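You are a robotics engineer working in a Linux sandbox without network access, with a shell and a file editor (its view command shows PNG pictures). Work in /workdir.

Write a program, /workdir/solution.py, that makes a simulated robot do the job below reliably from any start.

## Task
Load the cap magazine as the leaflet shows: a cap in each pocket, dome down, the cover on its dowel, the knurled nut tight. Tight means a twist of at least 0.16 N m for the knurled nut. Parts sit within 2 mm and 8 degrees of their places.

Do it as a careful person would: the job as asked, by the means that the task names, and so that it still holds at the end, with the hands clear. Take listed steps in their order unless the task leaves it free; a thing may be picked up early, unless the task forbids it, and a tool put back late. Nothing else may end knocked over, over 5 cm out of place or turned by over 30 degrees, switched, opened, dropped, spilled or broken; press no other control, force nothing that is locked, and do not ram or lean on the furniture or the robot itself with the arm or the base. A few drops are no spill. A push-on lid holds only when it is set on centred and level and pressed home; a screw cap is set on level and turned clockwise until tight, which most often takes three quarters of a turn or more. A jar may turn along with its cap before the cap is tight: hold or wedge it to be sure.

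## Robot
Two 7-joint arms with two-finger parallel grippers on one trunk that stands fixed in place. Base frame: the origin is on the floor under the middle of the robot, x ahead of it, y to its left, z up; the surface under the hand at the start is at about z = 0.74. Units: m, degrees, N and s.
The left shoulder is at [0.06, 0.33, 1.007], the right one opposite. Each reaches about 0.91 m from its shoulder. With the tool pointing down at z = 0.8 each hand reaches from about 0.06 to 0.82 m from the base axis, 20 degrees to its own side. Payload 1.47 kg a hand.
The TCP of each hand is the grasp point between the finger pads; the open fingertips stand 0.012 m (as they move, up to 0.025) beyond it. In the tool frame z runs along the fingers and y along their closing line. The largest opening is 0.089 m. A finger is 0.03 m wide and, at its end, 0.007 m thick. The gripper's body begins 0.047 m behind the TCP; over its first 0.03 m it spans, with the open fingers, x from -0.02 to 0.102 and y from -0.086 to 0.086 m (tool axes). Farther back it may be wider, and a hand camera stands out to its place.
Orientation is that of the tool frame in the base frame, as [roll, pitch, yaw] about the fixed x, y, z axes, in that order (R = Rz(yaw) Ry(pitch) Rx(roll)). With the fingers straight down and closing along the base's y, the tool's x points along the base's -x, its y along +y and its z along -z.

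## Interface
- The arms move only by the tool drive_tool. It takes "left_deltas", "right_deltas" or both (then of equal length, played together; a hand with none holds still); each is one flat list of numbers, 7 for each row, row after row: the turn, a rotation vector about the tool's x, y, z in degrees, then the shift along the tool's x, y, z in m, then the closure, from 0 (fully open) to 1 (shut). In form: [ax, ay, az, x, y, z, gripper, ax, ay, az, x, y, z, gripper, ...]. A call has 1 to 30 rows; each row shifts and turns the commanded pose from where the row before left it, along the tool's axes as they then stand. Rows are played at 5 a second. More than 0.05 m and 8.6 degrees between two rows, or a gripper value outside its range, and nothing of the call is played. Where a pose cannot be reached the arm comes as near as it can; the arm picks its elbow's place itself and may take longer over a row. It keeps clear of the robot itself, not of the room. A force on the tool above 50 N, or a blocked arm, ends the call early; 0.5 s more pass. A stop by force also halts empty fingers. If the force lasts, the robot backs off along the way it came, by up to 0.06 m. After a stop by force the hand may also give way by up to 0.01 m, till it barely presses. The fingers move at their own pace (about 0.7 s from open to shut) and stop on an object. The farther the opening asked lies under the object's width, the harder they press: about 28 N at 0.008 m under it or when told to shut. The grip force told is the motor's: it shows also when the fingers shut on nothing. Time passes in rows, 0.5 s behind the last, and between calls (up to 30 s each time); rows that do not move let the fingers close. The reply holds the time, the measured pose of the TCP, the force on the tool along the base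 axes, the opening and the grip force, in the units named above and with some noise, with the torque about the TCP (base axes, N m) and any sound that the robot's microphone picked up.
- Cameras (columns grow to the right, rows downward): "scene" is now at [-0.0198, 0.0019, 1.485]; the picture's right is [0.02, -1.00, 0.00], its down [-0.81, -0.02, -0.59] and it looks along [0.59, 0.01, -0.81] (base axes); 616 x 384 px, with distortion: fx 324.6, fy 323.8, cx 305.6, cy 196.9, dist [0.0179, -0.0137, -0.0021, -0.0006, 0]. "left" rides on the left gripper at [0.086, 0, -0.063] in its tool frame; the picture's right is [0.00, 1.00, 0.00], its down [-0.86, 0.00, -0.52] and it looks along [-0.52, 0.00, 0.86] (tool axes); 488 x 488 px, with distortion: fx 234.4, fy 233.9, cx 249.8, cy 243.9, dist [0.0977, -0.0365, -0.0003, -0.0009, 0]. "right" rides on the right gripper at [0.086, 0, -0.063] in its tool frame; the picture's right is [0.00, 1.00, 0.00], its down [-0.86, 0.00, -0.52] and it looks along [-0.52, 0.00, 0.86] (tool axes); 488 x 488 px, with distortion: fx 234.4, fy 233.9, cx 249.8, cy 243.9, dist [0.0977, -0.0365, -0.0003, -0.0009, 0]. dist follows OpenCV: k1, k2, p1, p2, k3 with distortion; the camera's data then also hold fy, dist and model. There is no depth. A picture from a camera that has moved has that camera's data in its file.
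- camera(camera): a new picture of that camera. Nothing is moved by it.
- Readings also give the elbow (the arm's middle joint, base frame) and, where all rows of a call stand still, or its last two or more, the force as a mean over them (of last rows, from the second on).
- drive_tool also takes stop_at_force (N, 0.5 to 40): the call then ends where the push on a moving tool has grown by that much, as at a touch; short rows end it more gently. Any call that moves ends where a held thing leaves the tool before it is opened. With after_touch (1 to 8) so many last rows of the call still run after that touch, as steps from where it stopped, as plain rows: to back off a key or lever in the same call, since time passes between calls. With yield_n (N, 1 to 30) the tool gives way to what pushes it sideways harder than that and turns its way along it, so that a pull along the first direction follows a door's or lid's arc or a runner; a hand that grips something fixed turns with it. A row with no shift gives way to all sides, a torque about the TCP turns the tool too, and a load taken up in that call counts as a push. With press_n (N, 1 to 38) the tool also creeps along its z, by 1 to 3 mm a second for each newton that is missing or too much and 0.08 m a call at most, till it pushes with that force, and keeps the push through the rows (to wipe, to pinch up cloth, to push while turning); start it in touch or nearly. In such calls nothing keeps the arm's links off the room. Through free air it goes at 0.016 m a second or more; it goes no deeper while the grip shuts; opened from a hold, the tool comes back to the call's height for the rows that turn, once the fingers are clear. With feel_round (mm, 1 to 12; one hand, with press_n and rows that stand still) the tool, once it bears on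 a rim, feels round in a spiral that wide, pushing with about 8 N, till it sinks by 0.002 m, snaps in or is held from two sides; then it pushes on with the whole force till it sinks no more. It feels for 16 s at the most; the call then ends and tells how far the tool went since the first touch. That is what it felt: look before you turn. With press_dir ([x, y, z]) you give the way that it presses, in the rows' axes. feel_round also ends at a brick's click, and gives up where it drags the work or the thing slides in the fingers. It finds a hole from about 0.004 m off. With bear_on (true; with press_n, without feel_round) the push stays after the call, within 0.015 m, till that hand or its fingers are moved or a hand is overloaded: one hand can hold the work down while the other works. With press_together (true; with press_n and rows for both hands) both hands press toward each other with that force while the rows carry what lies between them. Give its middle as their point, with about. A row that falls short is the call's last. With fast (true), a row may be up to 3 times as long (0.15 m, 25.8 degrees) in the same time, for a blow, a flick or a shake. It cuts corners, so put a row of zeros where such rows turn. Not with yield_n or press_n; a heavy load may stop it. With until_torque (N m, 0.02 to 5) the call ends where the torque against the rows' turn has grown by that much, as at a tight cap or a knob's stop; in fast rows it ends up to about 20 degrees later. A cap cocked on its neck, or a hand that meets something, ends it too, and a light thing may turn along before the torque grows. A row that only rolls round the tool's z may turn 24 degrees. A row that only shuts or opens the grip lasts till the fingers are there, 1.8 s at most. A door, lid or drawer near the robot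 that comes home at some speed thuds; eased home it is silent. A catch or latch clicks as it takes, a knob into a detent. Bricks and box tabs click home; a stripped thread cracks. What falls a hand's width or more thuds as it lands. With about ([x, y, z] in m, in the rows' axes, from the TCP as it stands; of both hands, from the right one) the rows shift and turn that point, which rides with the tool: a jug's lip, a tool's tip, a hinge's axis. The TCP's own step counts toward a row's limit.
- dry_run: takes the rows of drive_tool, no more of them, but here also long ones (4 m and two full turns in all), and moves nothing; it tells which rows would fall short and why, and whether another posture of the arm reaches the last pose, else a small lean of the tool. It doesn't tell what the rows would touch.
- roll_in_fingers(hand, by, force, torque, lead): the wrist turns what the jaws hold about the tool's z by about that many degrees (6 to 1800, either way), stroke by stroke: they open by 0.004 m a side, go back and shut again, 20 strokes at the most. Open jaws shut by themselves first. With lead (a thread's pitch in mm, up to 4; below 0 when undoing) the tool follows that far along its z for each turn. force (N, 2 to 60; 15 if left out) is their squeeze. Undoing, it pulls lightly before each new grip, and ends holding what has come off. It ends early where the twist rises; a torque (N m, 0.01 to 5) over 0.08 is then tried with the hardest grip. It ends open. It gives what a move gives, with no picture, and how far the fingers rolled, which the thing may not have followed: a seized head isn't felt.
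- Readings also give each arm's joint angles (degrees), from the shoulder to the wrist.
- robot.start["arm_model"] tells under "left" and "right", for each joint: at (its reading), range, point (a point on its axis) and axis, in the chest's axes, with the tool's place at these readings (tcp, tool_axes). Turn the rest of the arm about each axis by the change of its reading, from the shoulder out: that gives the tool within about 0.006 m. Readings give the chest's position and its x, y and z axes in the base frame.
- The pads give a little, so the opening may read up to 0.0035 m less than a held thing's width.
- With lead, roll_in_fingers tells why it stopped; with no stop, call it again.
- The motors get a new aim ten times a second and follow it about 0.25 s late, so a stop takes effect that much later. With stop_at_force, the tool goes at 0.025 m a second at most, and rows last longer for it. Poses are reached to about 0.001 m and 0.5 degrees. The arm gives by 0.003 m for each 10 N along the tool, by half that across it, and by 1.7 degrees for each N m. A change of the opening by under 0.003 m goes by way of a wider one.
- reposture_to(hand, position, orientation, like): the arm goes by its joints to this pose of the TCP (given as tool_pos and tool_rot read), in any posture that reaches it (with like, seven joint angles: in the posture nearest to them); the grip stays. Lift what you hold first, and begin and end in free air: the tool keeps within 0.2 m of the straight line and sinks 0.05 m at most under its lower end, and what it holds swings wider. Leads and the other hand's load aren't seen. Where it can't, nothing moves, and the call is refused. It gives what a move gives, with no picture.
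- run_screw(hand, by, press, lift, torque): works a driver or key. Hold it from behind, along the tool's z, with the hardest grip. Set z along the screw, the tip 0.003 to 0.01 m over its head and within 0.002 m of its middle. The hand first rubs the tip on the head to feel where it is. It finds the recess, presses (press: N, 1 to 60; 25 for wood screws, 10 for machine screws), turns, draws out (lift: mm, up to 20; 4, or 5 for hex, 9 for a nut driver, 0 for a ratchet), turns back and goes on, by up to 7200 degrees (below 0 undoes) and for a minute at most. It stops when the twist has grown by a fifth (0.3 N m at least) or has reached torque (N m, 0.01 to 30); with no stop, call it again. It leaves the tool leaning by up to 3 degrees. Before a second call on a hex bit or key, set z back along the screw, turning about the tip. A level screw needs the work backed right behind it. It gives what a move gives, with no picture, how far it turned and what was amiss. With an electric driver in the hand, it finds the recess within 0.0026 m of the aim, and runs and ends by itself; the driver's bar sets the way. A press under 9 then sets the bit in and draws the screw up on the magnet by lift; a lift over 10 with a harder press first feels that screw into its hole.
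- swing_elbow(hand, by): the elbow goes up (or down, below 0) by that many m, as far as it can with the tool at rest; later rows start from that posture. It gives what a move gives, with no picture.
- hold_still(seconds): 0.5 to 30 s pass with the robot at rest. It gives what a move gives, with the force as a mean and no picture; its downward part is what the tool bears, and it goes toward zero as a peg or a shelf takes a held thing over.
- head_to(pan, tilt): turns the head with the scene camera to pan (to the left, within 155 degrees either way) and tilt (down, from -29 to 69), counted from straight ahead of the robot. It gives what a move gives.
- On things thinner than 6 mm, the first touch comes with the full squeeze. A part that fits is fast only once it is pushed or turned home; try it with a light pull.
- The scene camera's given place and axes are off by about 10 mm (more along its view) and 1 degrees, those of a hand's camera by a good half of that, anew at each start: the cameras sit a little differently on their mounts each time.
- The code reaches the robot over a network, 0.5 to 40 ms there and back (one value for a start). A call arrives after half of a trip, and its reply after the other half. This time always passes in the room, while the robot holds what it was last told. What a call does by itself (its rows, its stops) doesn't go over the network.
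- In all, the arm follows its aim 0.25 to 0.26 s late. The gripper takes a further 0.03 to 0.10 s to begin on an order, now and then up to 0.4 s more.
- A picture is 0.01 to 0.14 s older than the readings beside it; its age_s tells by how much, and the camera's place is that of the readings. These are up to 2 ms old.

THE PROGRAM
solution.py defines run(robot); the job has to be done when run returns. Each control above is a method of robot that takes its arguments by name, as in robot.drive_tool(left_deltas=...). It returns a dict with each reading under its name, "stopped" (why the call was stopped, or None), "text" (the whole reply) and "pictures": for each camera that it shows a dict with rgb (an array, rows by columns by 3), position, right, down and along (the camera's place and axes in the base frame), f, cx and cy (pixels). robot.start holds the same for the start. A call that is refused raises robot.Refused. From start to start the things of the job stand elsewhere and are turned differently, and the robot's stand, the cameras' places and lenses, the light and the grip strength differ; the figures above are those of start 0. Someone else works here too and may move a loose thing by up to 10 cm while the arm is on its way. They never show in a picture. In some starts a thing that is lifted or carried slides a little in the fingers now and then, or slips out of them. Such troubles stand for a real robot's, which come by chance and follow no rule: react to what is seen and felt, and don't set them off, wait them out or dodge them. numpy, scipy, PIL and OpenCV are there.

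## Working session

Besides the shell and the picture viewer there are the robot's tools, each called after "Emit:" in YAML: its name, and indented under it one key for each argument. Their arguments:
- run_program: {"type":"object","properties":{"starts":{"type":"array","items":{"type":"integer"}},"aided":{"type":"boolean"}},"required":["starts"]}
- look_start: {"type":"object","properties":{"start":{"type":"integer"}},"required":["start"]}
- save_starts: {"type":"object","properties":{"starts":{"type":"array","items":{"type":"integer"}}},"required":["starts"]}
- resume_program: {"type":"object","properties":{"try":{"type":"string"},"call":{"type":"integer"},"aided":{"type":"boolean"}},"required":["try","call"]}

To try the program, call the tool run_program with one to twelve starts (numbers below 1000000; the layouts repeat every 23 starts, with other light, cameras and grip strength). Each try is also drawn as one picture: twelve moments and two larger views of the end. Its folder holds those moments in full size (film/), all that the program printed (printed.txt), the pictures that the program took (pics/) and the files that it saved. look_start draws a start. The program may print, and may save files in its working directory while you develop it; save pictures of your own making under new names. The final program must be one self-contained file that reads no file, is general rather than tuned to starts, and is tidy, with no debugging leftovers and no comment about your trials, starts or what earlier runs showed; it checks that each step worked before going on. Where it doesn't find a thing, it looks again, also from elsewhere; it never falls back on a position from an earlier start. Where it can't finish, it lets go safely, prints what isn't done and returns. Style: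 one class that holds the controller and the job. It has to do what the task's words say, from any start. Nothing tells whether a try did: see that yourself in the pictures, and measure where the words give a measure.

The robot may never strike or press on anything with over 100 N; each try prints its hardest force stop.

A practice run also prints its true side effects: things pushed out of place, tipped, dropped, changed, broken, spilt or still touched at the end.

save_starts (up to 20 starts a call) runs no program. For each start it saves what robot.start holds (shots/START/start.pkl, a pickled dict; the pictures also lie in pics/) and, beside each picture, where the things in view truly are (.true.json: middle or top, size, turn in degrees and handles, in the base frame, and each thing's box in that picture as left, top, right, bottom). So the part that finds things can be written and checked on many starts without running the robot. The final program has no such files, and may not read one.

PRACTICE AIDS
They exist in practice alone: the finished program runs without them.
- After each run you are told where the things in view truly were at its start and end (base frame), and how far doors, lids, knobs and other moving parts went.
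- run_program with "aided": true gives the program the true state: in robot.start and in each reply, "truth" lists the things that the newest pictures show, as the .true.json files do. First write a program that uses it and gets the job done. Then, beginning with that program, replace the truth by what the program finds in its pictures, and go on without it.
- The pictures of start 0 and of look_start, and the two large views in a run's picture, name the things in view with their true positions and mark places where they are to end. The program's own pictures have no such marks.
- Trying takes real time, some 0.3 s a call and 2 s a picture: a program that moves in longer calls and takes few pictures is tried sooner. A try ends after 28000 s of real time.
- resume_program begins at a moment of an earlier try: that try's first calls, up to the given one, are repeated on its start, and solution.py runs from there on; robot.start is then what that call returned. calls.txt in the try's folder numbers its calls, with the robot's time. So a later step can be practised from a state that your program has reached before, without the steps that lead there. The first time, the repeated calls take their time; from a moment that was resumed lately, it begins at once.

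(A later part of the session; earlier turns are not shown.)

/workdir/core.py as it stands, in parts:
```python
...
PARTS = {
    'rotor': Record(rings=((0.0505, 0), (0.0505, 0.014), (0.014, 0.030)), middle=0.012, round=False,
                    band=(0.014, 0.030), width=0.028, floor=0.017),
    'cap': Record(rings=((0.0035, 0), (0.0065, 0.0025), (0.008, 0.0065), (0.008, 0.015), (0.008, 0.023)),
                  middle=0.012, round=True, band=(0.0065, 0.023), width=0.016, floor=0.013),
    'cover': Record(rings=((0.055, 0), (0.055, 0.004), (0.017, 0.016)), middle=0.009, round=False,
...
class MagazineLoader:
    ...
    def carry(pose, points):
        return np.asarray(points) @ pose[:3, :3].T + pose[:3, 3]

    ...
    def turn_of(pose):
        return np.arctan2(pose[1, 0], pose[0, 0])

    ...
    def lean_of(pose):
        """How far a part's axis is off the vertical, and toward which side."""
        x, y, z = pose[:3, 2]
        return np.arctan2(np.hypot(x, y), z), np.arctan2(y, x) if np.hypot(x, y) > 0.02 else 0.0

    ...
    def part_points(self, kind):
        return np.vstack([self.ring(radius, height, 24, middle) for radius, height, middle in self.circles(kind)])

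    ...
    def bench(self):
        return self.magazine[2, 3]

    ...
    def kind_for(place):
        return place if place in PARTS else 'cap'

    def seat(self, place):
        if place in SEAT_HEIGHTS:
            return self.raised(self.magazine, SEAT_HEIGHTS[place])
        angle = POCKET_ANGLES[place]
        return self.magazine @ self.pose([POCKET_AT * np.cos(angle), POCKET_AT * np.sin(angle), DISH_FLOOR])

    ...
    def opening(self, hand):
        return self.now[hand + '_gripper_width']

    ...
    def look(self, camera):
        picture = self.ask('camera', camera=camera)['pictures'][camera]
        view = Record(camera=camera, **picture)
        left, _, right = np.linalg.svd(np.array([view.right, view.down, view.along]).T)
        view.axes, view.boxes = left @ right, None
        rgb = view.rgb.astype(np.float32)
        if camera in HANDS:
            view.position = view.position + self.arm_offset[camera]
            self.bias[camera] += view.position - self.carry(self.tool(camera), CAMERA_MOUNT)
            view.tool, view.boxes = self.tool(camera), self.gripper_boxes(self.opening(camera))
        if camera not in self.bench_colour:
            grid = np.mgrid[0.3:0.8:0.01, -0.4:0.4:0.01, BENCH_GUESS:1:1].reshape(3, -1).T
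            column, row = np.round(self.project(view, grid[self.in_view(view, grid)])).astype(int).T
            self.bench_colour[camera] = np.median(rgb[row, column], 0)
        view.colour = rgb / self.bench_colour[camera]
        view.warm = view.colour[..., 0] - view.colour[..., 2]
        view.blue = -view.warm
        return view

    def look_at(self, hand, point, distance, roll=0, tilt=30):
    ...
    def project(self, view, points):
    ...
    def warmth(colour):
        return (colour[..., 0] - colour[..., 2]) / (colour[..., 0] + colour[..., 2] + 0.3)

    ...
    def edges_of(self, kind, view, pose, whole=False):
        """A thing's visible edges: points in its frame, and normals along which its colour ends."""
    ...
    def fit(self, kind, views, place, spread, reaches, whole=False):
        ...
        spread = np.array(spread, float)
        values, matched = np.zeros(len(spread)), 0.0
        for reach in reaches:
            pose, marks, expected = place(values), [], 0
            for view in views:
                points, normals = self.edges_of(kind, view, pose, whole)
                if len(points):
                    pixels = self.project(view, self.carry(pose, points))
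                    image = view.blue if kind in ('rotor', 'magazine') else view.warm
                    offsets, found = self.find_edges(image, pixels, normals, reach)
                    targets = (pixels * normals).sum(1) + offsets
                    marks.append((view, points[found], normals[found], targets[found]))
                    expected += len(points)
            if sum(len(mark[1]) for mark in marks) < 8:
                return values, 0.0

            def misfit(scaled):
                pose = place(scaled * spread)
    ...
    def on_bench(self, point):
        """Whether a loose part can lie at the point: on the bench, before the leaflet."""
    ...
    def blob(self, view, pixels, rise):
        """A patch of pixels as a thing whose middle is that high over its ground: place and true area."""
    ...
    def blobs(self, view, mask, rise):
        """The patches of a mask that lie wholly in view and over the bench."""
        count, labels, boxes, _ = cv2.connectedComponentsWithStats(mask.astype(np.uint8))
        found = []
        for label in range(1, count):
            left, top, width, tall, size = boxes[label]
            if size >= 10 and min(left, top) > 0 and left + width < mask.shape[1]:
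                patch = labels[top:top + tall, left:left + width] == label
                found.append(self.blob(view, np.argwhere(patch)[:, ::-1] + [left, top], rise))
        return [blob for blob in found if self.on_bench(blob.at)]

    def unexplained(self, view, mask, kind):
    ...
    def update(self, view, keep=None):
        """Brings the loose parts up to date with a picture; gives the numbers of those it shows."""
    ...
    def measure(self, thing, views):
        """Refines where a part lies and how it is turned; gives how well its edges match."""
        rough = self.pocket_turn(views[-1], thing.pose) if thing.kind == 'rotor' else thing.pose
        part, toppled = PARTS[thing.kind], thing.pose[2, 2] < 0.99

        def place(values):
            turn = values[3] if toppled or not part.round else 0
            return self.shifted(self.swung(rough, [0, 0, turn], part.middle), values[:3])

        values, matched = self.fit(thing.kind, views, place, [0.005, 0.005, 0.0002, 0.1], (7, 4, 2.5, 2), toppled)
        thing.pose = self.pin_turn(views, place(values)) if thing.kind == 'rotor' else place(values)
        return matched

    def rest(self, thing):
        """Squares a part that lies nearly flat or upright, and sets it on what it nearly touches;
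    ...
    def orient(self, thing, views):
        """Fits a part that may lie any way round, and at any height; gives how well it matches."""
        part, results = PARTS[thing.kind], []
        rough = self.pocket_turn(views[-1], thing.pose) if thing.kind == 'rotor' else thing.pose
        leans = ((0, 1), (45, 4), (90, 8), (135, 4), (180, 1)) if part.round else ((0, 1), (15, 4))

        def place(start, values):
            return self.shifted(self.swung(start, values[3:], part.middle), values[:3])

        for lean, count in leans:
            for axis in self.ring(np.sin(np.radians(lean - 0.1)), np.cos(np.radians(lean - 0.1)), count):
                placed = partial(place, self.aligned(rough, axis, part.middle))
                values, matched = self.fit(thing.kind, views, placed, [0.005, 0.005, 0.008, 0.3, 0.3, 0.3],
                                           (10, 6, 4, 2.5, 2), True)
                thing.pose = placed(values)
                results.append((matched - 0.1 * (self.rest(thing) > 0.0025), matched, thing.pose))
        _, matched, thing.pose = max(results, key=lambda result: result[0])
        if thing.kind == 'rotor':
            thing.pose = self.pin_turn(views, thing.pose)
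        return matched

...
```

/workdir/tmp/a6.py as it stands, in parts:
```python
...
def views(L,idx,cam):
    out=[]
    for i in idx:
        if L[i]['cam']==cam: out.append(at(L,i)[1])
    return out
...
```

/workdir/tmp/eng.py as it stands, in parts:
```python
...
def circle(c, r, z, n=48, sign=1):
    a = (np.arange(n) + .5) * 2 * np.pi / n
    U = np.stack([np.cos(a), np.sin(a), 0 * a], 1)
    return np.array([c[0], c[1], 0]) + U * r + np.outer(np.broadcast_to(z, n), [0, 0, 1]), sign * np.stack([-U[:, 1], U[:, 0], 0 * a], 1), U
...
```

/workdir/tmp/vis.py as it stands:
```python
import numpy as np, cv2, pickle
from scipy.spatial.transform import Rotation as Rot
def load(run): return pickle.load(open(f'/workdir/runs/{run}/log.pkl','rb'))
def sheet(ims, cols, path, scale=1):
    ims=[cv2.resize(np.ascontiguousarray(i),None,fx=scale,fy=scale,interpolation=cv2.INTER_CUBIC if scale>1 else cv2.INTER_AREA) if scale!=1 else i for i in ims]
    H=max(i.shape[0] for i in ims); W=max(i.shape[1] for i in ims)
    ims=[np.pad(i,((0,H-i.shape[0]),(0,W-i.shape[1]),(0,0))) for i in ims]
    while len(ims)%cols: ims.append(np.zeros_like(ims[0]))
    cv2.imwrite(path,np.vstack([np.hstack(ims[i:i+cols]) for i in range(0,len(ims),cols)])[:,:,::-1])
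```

```bash
cd /workdir/tmp && cat > dev.py <<'E'
import sys, pickle, types, os
sys.path.insert(0,'/workdir'); sys.path.insert(0,'/workdir/tmp')
import numpy as np, cv2, glob
import core
from core import Record, PARTS
from vis import sheet
np.set_printoptions(suppress=True, precision=3, linewidth=200)
def load(run):
    d=f'/workdir/runs/{run}'
    if not os.path.exists(d): d=glob.glob(d+'*')[0]
    return pickle.load(open(d+'/log.pkl','rb'))
def runs(*pre):
    return [os.path.basename(d) for p in pre for d in sorted(glob.glob(f'/workdir/runs/{p}*')) if os.path.exists(d+'/log.pkl')]
class Fake:
    start={}
    def camera(s,camera): return {'pictures':{camera:s.pic}}
def restore(j,blob,cam):
    st=pickle.loads(blob)
    if 'things' in st:      # old layout
        m=st.pop('magazine'); j.magazine=m.get(cam,None) if m else None
        if j.magazine is None and m: j.magazine=m['right']
        things=st.pop('things'); held=st.pop('held'); filled=st.pop('filled'); rotor=st.pop('rotor'); cov=st.pop('covered')
        j.loose={}; j.seated={}
        for n,t in enumerate(things): j.loose[n+1]=Record(number=n+1,kind=t.kind,pose=t.pose,doubt=False,failures=[])
        j.numbered=50; j.stock_taken=bool(things)
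        for k,p in enumerate(list(filled)+['rotor']*(rotor is not None)+['cover']*cov): j.seated[p]=Record(number=20+k,kind=j.kind_for(p),pose=j.seat(p),doubt=False,failures=[])
        if st['leaflet'] is not None: st['leaflet'].pose[2,3]=j.bench
        for h,hd in held.items(): j.held=Record(hand=h,thing=Record(number=0,kind=hd.thing.kind,pose=hd.thing.pose),in_tool=hd.in_tool,grip=Record(level=np.mean(PARTS[hd.thing.kind].band),width=PARTS[hd.thing.kind].width))
    j.__dict__.update(st)
def at(L,i,state=None,cls=None):
    """job in the state at picture `state` (default i), and the view of picture i"""
    f=Fake(); j=(cls or core.MagazineLoader)(f); restore(j,L[i]['state'],L[i]['cam']); f.pic=L[i]['pic']
    v=j.look(L[i]['cam'])
    if state is not None: restore(j,L[state]['state'],L[i]['cam'])
    return j,v
def brief(thing):
    M=core.MagazineLoader
    lean, toward = M.lean_of(thing.pose); mid = M.carry(thing.pose, [0, 0, PARTS[thing.kind].middle])
    return '%s#%d(%.1f %.1f %.1f lean %.0f to %.0f turn %.0f%s)' % (thing.kind, thing.number, *mid * 1000, np.degrees(lean), np.degrees(toward), np.degrees(M.turn_of(thing.pose)), ' ?' * thing.doubt)
def overlay(j,v,items,k=3,box=None,pad=25,whole=False,size=None):
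    im=cv2.resize(v.rgb,None,fx=k,fy=k,interpolation=cv2.INTER_CUBIC); allp=[]
    for kind,pose in items:
        p,n=j.edges_of(kind,v,pose,whole); uv=j.project(v,j.carry(pose,p)) if len(p) else np.zeros((0,2)); allp.append(j.project(v,j.carry(pose,j.part_points(kind))))
        for u in uv: cv2.circle(im,tuple(np.round((u+.5)*k-.5).astype(int)),1,(0,255,0),-1)
    if box is None:
        uv=np.vstack(allp); c=(uv.min(0)+uv.max(0))/2; h=np.ptp(uv,axis=0).max()/2+pad; box=np.clip([*(c-h),*(c+h)],0,488).astype(int)
    im=im[box[1]*k:box[3]*k,box[0]*k:box[2]*k]
    return cv2.resize(im,(size,size),interpolation=cv2.INTER_AREA) if size and im.size else im
E
cat > c1.py <<'E'
from dev import *
import time
for run in runs('012','014'):
    L=load(run)
    if len(L)<26: continue
    j,_=at(L,22,state=23); j.loose={}; j.stock_taken=False
    areas=[]
    for i in (9,10,11,20,21,22):
        _,v=at(L,i); j.magazine=at(L,i,state=23)[0].magazine
        for n in j.update(v):
            if j.loose[n].kind=='rotor': j.measure(j.loose[n],[v])
    kinds=[t.kind for t in j.loose.values()]
    line=f"{run} {[kinds.count(k) for k in PARTS]}"
    # phantoms / losses in later pictures
    for i in range(23,len(L)):
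        if L[i]['stack'][-1]=='pick' and L[i]['stack'][0]!='load_cap' or L[i]['stack'][-1]=='put_aside':
            j,v=at(L,i)
            if j.held or j.opening(L[i]['cam'])<0.08: continue
            before=dict(j.loose); j.update(v)
            new=[brief(t) for n,t in j.loose.items() if n not in before]; gone=[brief(t) for n,t in before.items() if n not in j.loose]
            if new or gone: line+=f"\n    {i} {L[i]['stack'][-1]} +{new} -{gone}"
    print(line)
E
python c1.py
```

```text
012_start1 [1, 8, 1, 1]
012_start3 [1, 8, 1, 1]
    30 pick +['cap#51(598.1 303.4 752.5 lean 0 to 0 turn 0 ?)'] -['cap#1(669.5 262.7 752.5 lean 0 to 0 turn 0)']
    54 put_aside +['cap#51(518.1 -57.9 752.5 lean 0 to 0 turn 0 ?)'] -[]
    64 put_aside +['cap#51(426.4 -225.4 752.4 lean 0 to 0 turn 0 ?)'] -[]
012_start4 [1, 8, 1, 1]
012_start5 [1, 8, 1, 1]
014_start10 [1, 8, 1, 1]
014_start11 [1, 8, 1, 1]
    28 pick +['nut#51(638.7 90.3 750.8 lean 0 to 0 turn 0 ?)'] -[]
    46 put_aside +['cap#51(797.6 -251.5 752.7 lean 0 to 0 turn 0 ?)'] -[]
014_start12 [1, 8, 1, 1]
014_start13 [1, 8, 1, 1]
    66 put_aside +['cap#51(495.0 137.5 752.6 lean 0 to 0 turn 0 ?)'] -['cap#3(616.9 187.7 752.6 lean 0 to 0 turn 0)', 'cap#4(595.8 188.7 752.6 lean 0 to 0 turn 0)']
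014_start14 [1, 8, 1, 1]
    63 pick +[] -['cap#4(567.1 -10.0 752.6 lean 0 to 0 turn 0)']
014_start15 [1, 8, 1, 1]
    30 pick +['cap#51(807.4 -158.7 752.0 lean 0 to 0 turn 0 ?)'] -['cap#1(775.1 -92.7 752.0 lean 0 to 0 turn 0)']
014_start16 [1, 8, 1, 1]
    26 put_aside +['rotor#51(429.6 301.5 752.8 lean 0 to 0 turn 0 ?)'] -[]
014_start2 [1, 8, 1, 1]
    28 pick +['nut#51(713.6 216.7 750.6 lean 0 to 0 turn 0 ?)'] -[]
014_start6 [1, 8, 1, 1]
    40 pick +['cap#51(611.5 205.8 753.0 lean 0 to 0 turn 0 ?)'] -['cap#1(555.1 150.5 753.0 lean 0 to 0 turn 0)']
014_start7 [1, 8, 1, 1]
    56 put_aside +['cap#51(472.6 -179.0 752.4 lean 0 to 0 turn 0 ?)'] -[]
014_start8 [1, 8, 1, 1]
    33 pick +['nut#51(736.1 -139.5 750.1 lean 0 to 0 turn 0 ?)'] -[]
    41 put_aside +['cap#51(520.9 -33.4 752.1 lean 0 to 0 turn 0 ?)'] -[]
    51 put_aside +['cap#51(608.9 -422.6 752.1 lean 0 to 0 turn 0 ?)'] -[]
014_start9 [1, 8, 1, 1]
    31 put_aside +['cap#51(691.0 65.1 753.0 lean 0 to 0 turn 0 ?)'] -[]
    33 pick +['cap#51(476.9 -138.1 752.3 lean 0 to 0 turn 0 ?)', 'cap#52(503.7 -245.2 752.3 lean 0 to 0 turn 0 ?)'] -[]
    48 pick +['nut#51(490.2 8.4 750.3 lean 0 to 0 turn 0 ?)'] -[]
    68 pick +[] -['nut#1(490.7 9.8 750.3 lean 0 to 0 turn 0)']
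```

```bash
cd /workdir && python - <<'E'
s=open('src/3_parts.py').read()
s=s.replace('''        """The patches of a mask that lie wholly in view and over the bench."""''','''        """The patches of a mask that lie wholly in view, near enough and over the bench."""''')
s=s.replace('''        return [blob for blob in found if self.on_bench(blob.at)]
''','''        return [blob for blob in found if self.on_bench(blob.at) and self.remoteness(view, blob.at) < 1]

    @staticmethod
    def remoteness(view, point):
        """Under 1 where a picture shows a point steeply enough to place it."""
        offset = view.position - point
        return np.hypot(*offset[:2]) / (0.12 + 0.9 * offset[2])
''')
s=s.replace("thing is not keep and np.linalg.norm(middle - view.position) < 0.4 \\","thing is not keep and self.remoteness(view, middle) < 0.75 \\")
open('src/3_parts.py','w').write(s)
E
cat src/[1-5]*.py > core.py; cd tmp; python c1.py | grep -v "^01.*\[1, 8, 1, 1\]" | cut -c1-150; cat > c2.py <<'E'
from dev import *
import time
cases=[('012_start3',(66,67,30),(.598,.303)),('014_start7',(55,56,68,69),(.474,-.18)),('014_start9',(31,68,69),(.689,.066)),('014_start11',(46,68,69),(.797,-.251)),('014_start13',(65,66,68,69),(.493,.139)),('014_start6',(40,66,67),(.61,.206)),('014_start8',(41,42,68,69),(.521,-.033)),('014_start8',(51,52,70,71),(.608,-.422))]
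ims=[];res=[]
for run,pics,xy in cases:
    L=load(run); views=[at(L,i)[1] for i in pics]; j,_=at(L,pics[-1]); j.held=None
    t=Record(number=99,kind='cap',pose=j.pose([*xy,j.bench]),doubt=True,failures=[]); j.loose={}
    t0=time.time(); m=j.orient(t,views); print(run,[v.camera for v in views],brief(t),round(m,2),round(time.time()-t0,1))
    res.append((run,pics,t.pose))
    for v in views[:3]: ims.append(overlay(j,v,[('cap',t.pose)],k=8,pad=8,whole=True,size=250))
pickle.dump(res,open('c2.pkl','wb'))
sheet(ims,6,'/workdir/tmp/o.png',1)
E
python c2.py
```

```text
    30 pick +['cap#51(598.1 303.4 752.5 lean 0 to 0 turn 0 ?)'] -['cap#1(669.5 262.7 752.5 lean 0 to 0 turn 0)']
    54 put_aside +['cap#51(518.1 -57.9 752.5 lean 0 to 0 turn 0 ?)'] -[]
    64 put_aside +['cap#51(426.4 -225.4 752.4 lean 0 to 0 turn 0 ?)'] -[]
    28 pick +['nut#51(638.7 90.3 750.8 lean 0 to 0 turn 0 ?)'] -[]
    46 put_aside +['cap#51(797.6 -251.5 752.7 lean 0 to 0 turn 0 ?)'] -[]
    66 put_aside +['cap#51(495.0 137.5 752.6 lean 0 to 0 turn 0 ?)'] -['cap#3(616.9 187.7 752.6 lean 0 to 0 turn 0)', 'cap#4(595.8 188.7 752.6 lean 0 
    63 pick +[] -['cap#4(567.1 -10.0 752.6 lean 0 to 0 turn 0)']
    30 pick +['cap#51(807.4 -158.7 752.0 lean 0 to 0 turn 0 ?)'] -['cap#1(775.1 -92.7 752.0 lean 0 to 0 turn 0)']
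    26 put_aside +['rotor#51(429.6 301.5 752.8 lean 0 to 0 turn 0 ?)'] -[]
    28 pick +['nut#51(713.6 216.7 750.6 lean 0 to 0 turn 0 ?)'] -[]
    40 pick +['cap#51(611.5 205.8 753.0 lean 0 to 0 turn 0 ?)'] -['cap#1(555.1 150.5 753.0 lean 0 to 0 turn 0)']
    56 put_aside +['cap#51(472.6 -179.0 752.4 lean 0 to 0 turn 0 ?)'] -[]
    33 pick +['nut#51(736.1 -139.5 750.1 lean 0 to 0 turn 0 ?)'] -[]
    41 put_aside +['cap#51(520.9 -33.4 752.1 lean 0 to 0 turn 0 ?)'] -[]
    51 put_aside +['cap#51(608.9 -422.6 752.1 lean 0 to 0 turn 0 ?)'] -[]
    31 put_aside +['cap#51(691.0 65.1 753.0 lean 0 to 0 turn 0 ?)'] -[]
    48 pick +['nut#51(490.2 8.4 750.3 lean 0 to 0 turn 0 ?)'] -[]
012_start3 ['left', 'left', 'left'] cap#99(594.5 304.6 748.5 lean 90 to -29 turn -119 ?) 0.84 2.2
014_start7 ['right', 'right', 'right', 'right'] cap#99(473.1 -179.0 748.3 lean 90 to 127 turn 37 ?) 0.71 2.8
014_start9 ['left', 'left', 'left'] cap#99(691.3 65.5 749.0 lean 90 to -47 turn 43 ?) 0.93 2.3
014_start11 ['right', 'right', 'right'] cap#99(797.9 -251.2 748.7 lean 90 to -25 turn 65 ?) 0.9 2.2
014_start13 ['left', 'left', 'left', 'left'] cap#99(495.6 137.2 753.9 lean 134 to 154 turn 99 ?) 0.65 2.8
014_start6 ['left', 'left', 'left'] cap#99(611.8 206.7 754.5 lean 138 to -159 turn -16 ?) 0.83 2.1
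014_start8 ['right', 'right', 'right', 'right'] cap#99(521.6 -33.2 751.1 lean 180 to 0 turn 161 ?) 0.83 2.9
014_start8 ['right', 'right', 'right', 'right'] cap#99(609.1 -423.0 749.0 lean 79 to -70 turn 26 ?) 0.99 1.5
```

View /workdir/tmp/o.png

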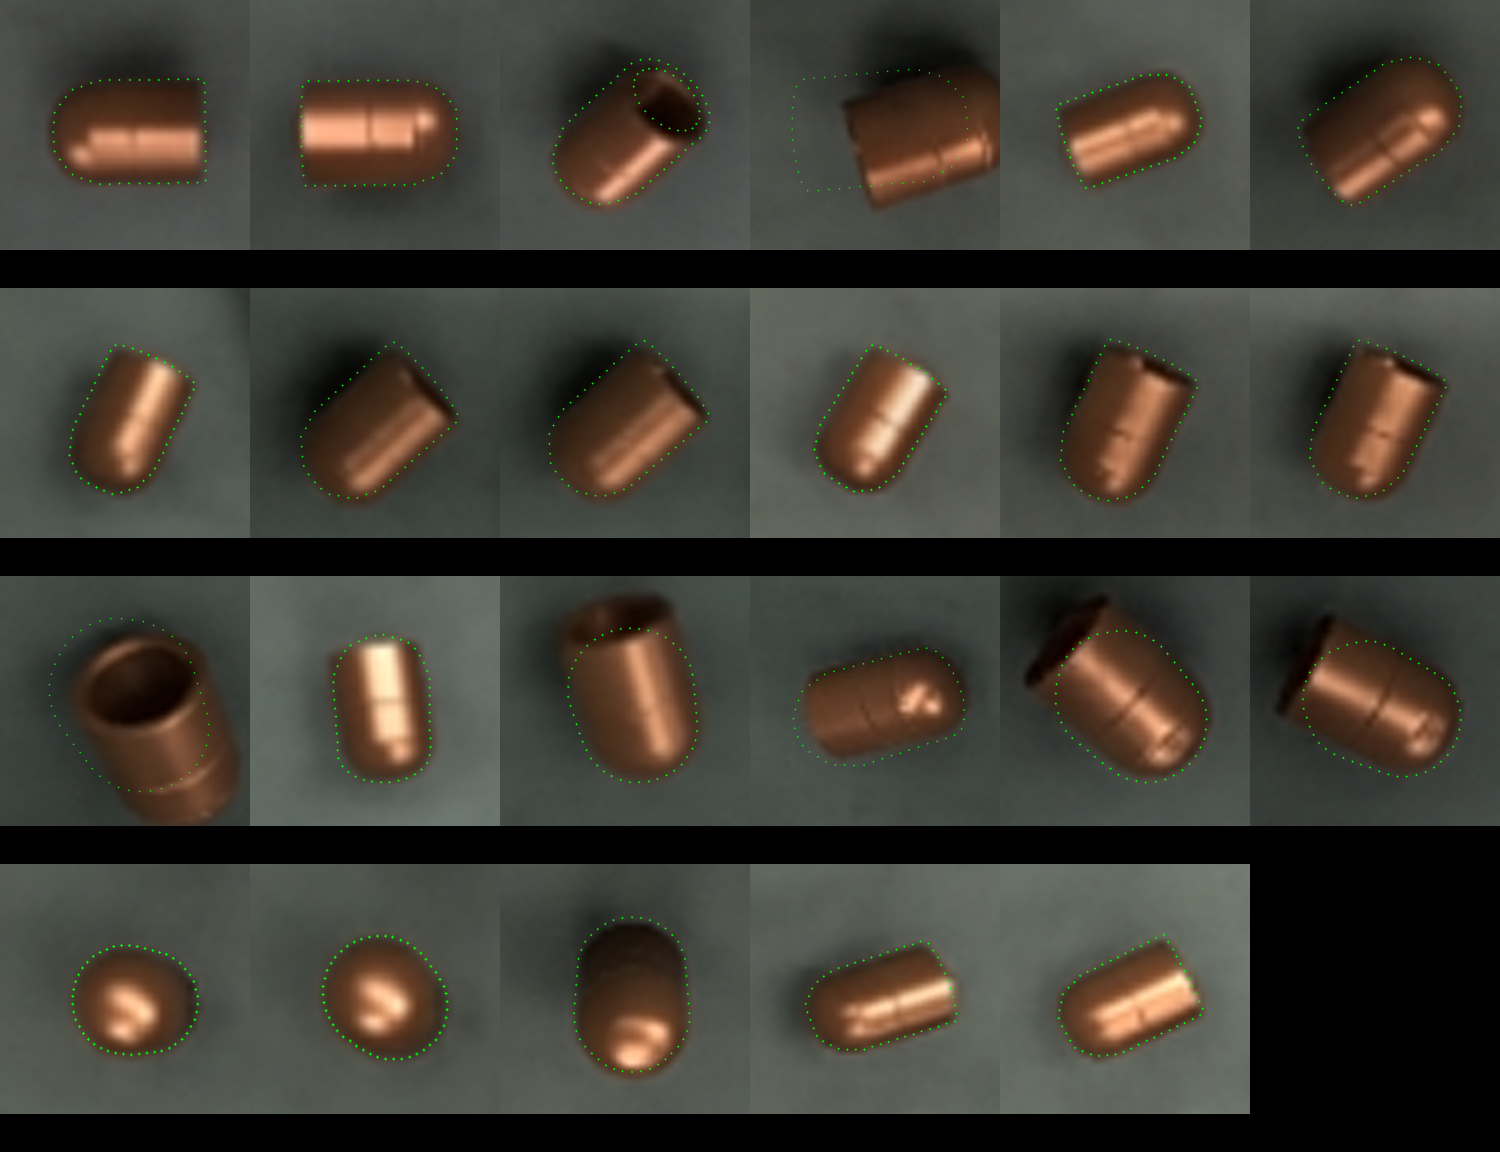

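```bash
cd /workdir && python - <<'E'
s=open('src/2_see.py').read()
s=s.replace('''        view.blue = -view.warm
''','''        view.blue = -view.warm
        view.tinted = 2 * np.clip(self.warmth(view.colour), 0, 0.3) + 0.25 * np.clip(view.warm, 0, 1.2)
''')
s=s.replace("""                    image = view.blue if kind in ('rotor', 'magazine') else view.warm
""","""                    image = view.blue if kind in ('rotor', 'magazine') else view.tinted if whole else view.warm
""")
open('src/2_see.py','w').write(s)
s=open('src/3_parts.py').read()
s=s.replace('''                results.append((matched - 0.1 * (self.rest(thing) > 0.0025), matched, thing.pose))
''','''                oddities = int(self.rest(thing) > 0.0025) + int(0.01 < abs(thing.pose[2, 2]) < 0.999)
                results.append((matched - 0.07 * oddities, matched, thing.pose))
''')
s=s.replace("""                                           (10, 6, 4, 2.5, 2), True)""","""                                           (10, 6, 4, 2.5, 2), part.round)""")
s=s.replace("part, toppled = PARTS[thing.kind], thing.pose[2, 2] < 0.99","part = PARTS[thing.kind]\n        toppled = part.round and thing.pose[2, 2] < 0.99")
open('src/3_parts.py','w').write(s)
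E
cat src/[1-5]*.py > core.py; cd tmp; sed -i "s/(55,56,68,69)/(56,68,69)/; s/(65,66,68,69)/(66,68,69)/; s/(51,52,70,71)/(51,52,51)/" c2.py; python c2.py
```

```text
012_start3 ['left', 'left', 'left'] cap#99(594.4 304.5 748.5 lean 90 to -28 turn 62 ?) 0.86 2.0
014_start7 ['right', 'right', 'right'] cap#99(473.0 -179.5 748.4 lean 90 to 129 turn 39 ?) 0.98 2.1
014_start9 ['left', 'left', 'left'] cap#99(690.8 65.1 749.0 lean 90 to -47 turn 43 ?) 0.97 2.0
014_start11 ['right', 'right', 'right'] cap#99(797.6 -251.5 748.7 lean 90 to -23 turn -113 ?) 0.95 2.0
014_start13 ['left', 'left', 'left'] cap#99(494.9 137.8 748.5 lean 90 to -15 turn 75 ?) 0.96 1.9
014_start6 ['left', 'left', 'left'] cap#99(610.8 207.4 749.0 lean 90 to 47 turn -43 ?) 1.0 1.9
014_start8 ['right', 'right', 'right', 'right'] cap#99(521.3 -33.4 751.1 lean 180 to 0 turn 46 ?) 1.0 2.3
014_start8 ['right', 'right', 'right'] cap#99(608.7 -422.8 748.1 lean 90 to -71 turn 19 ?) 1.0 1.7
```

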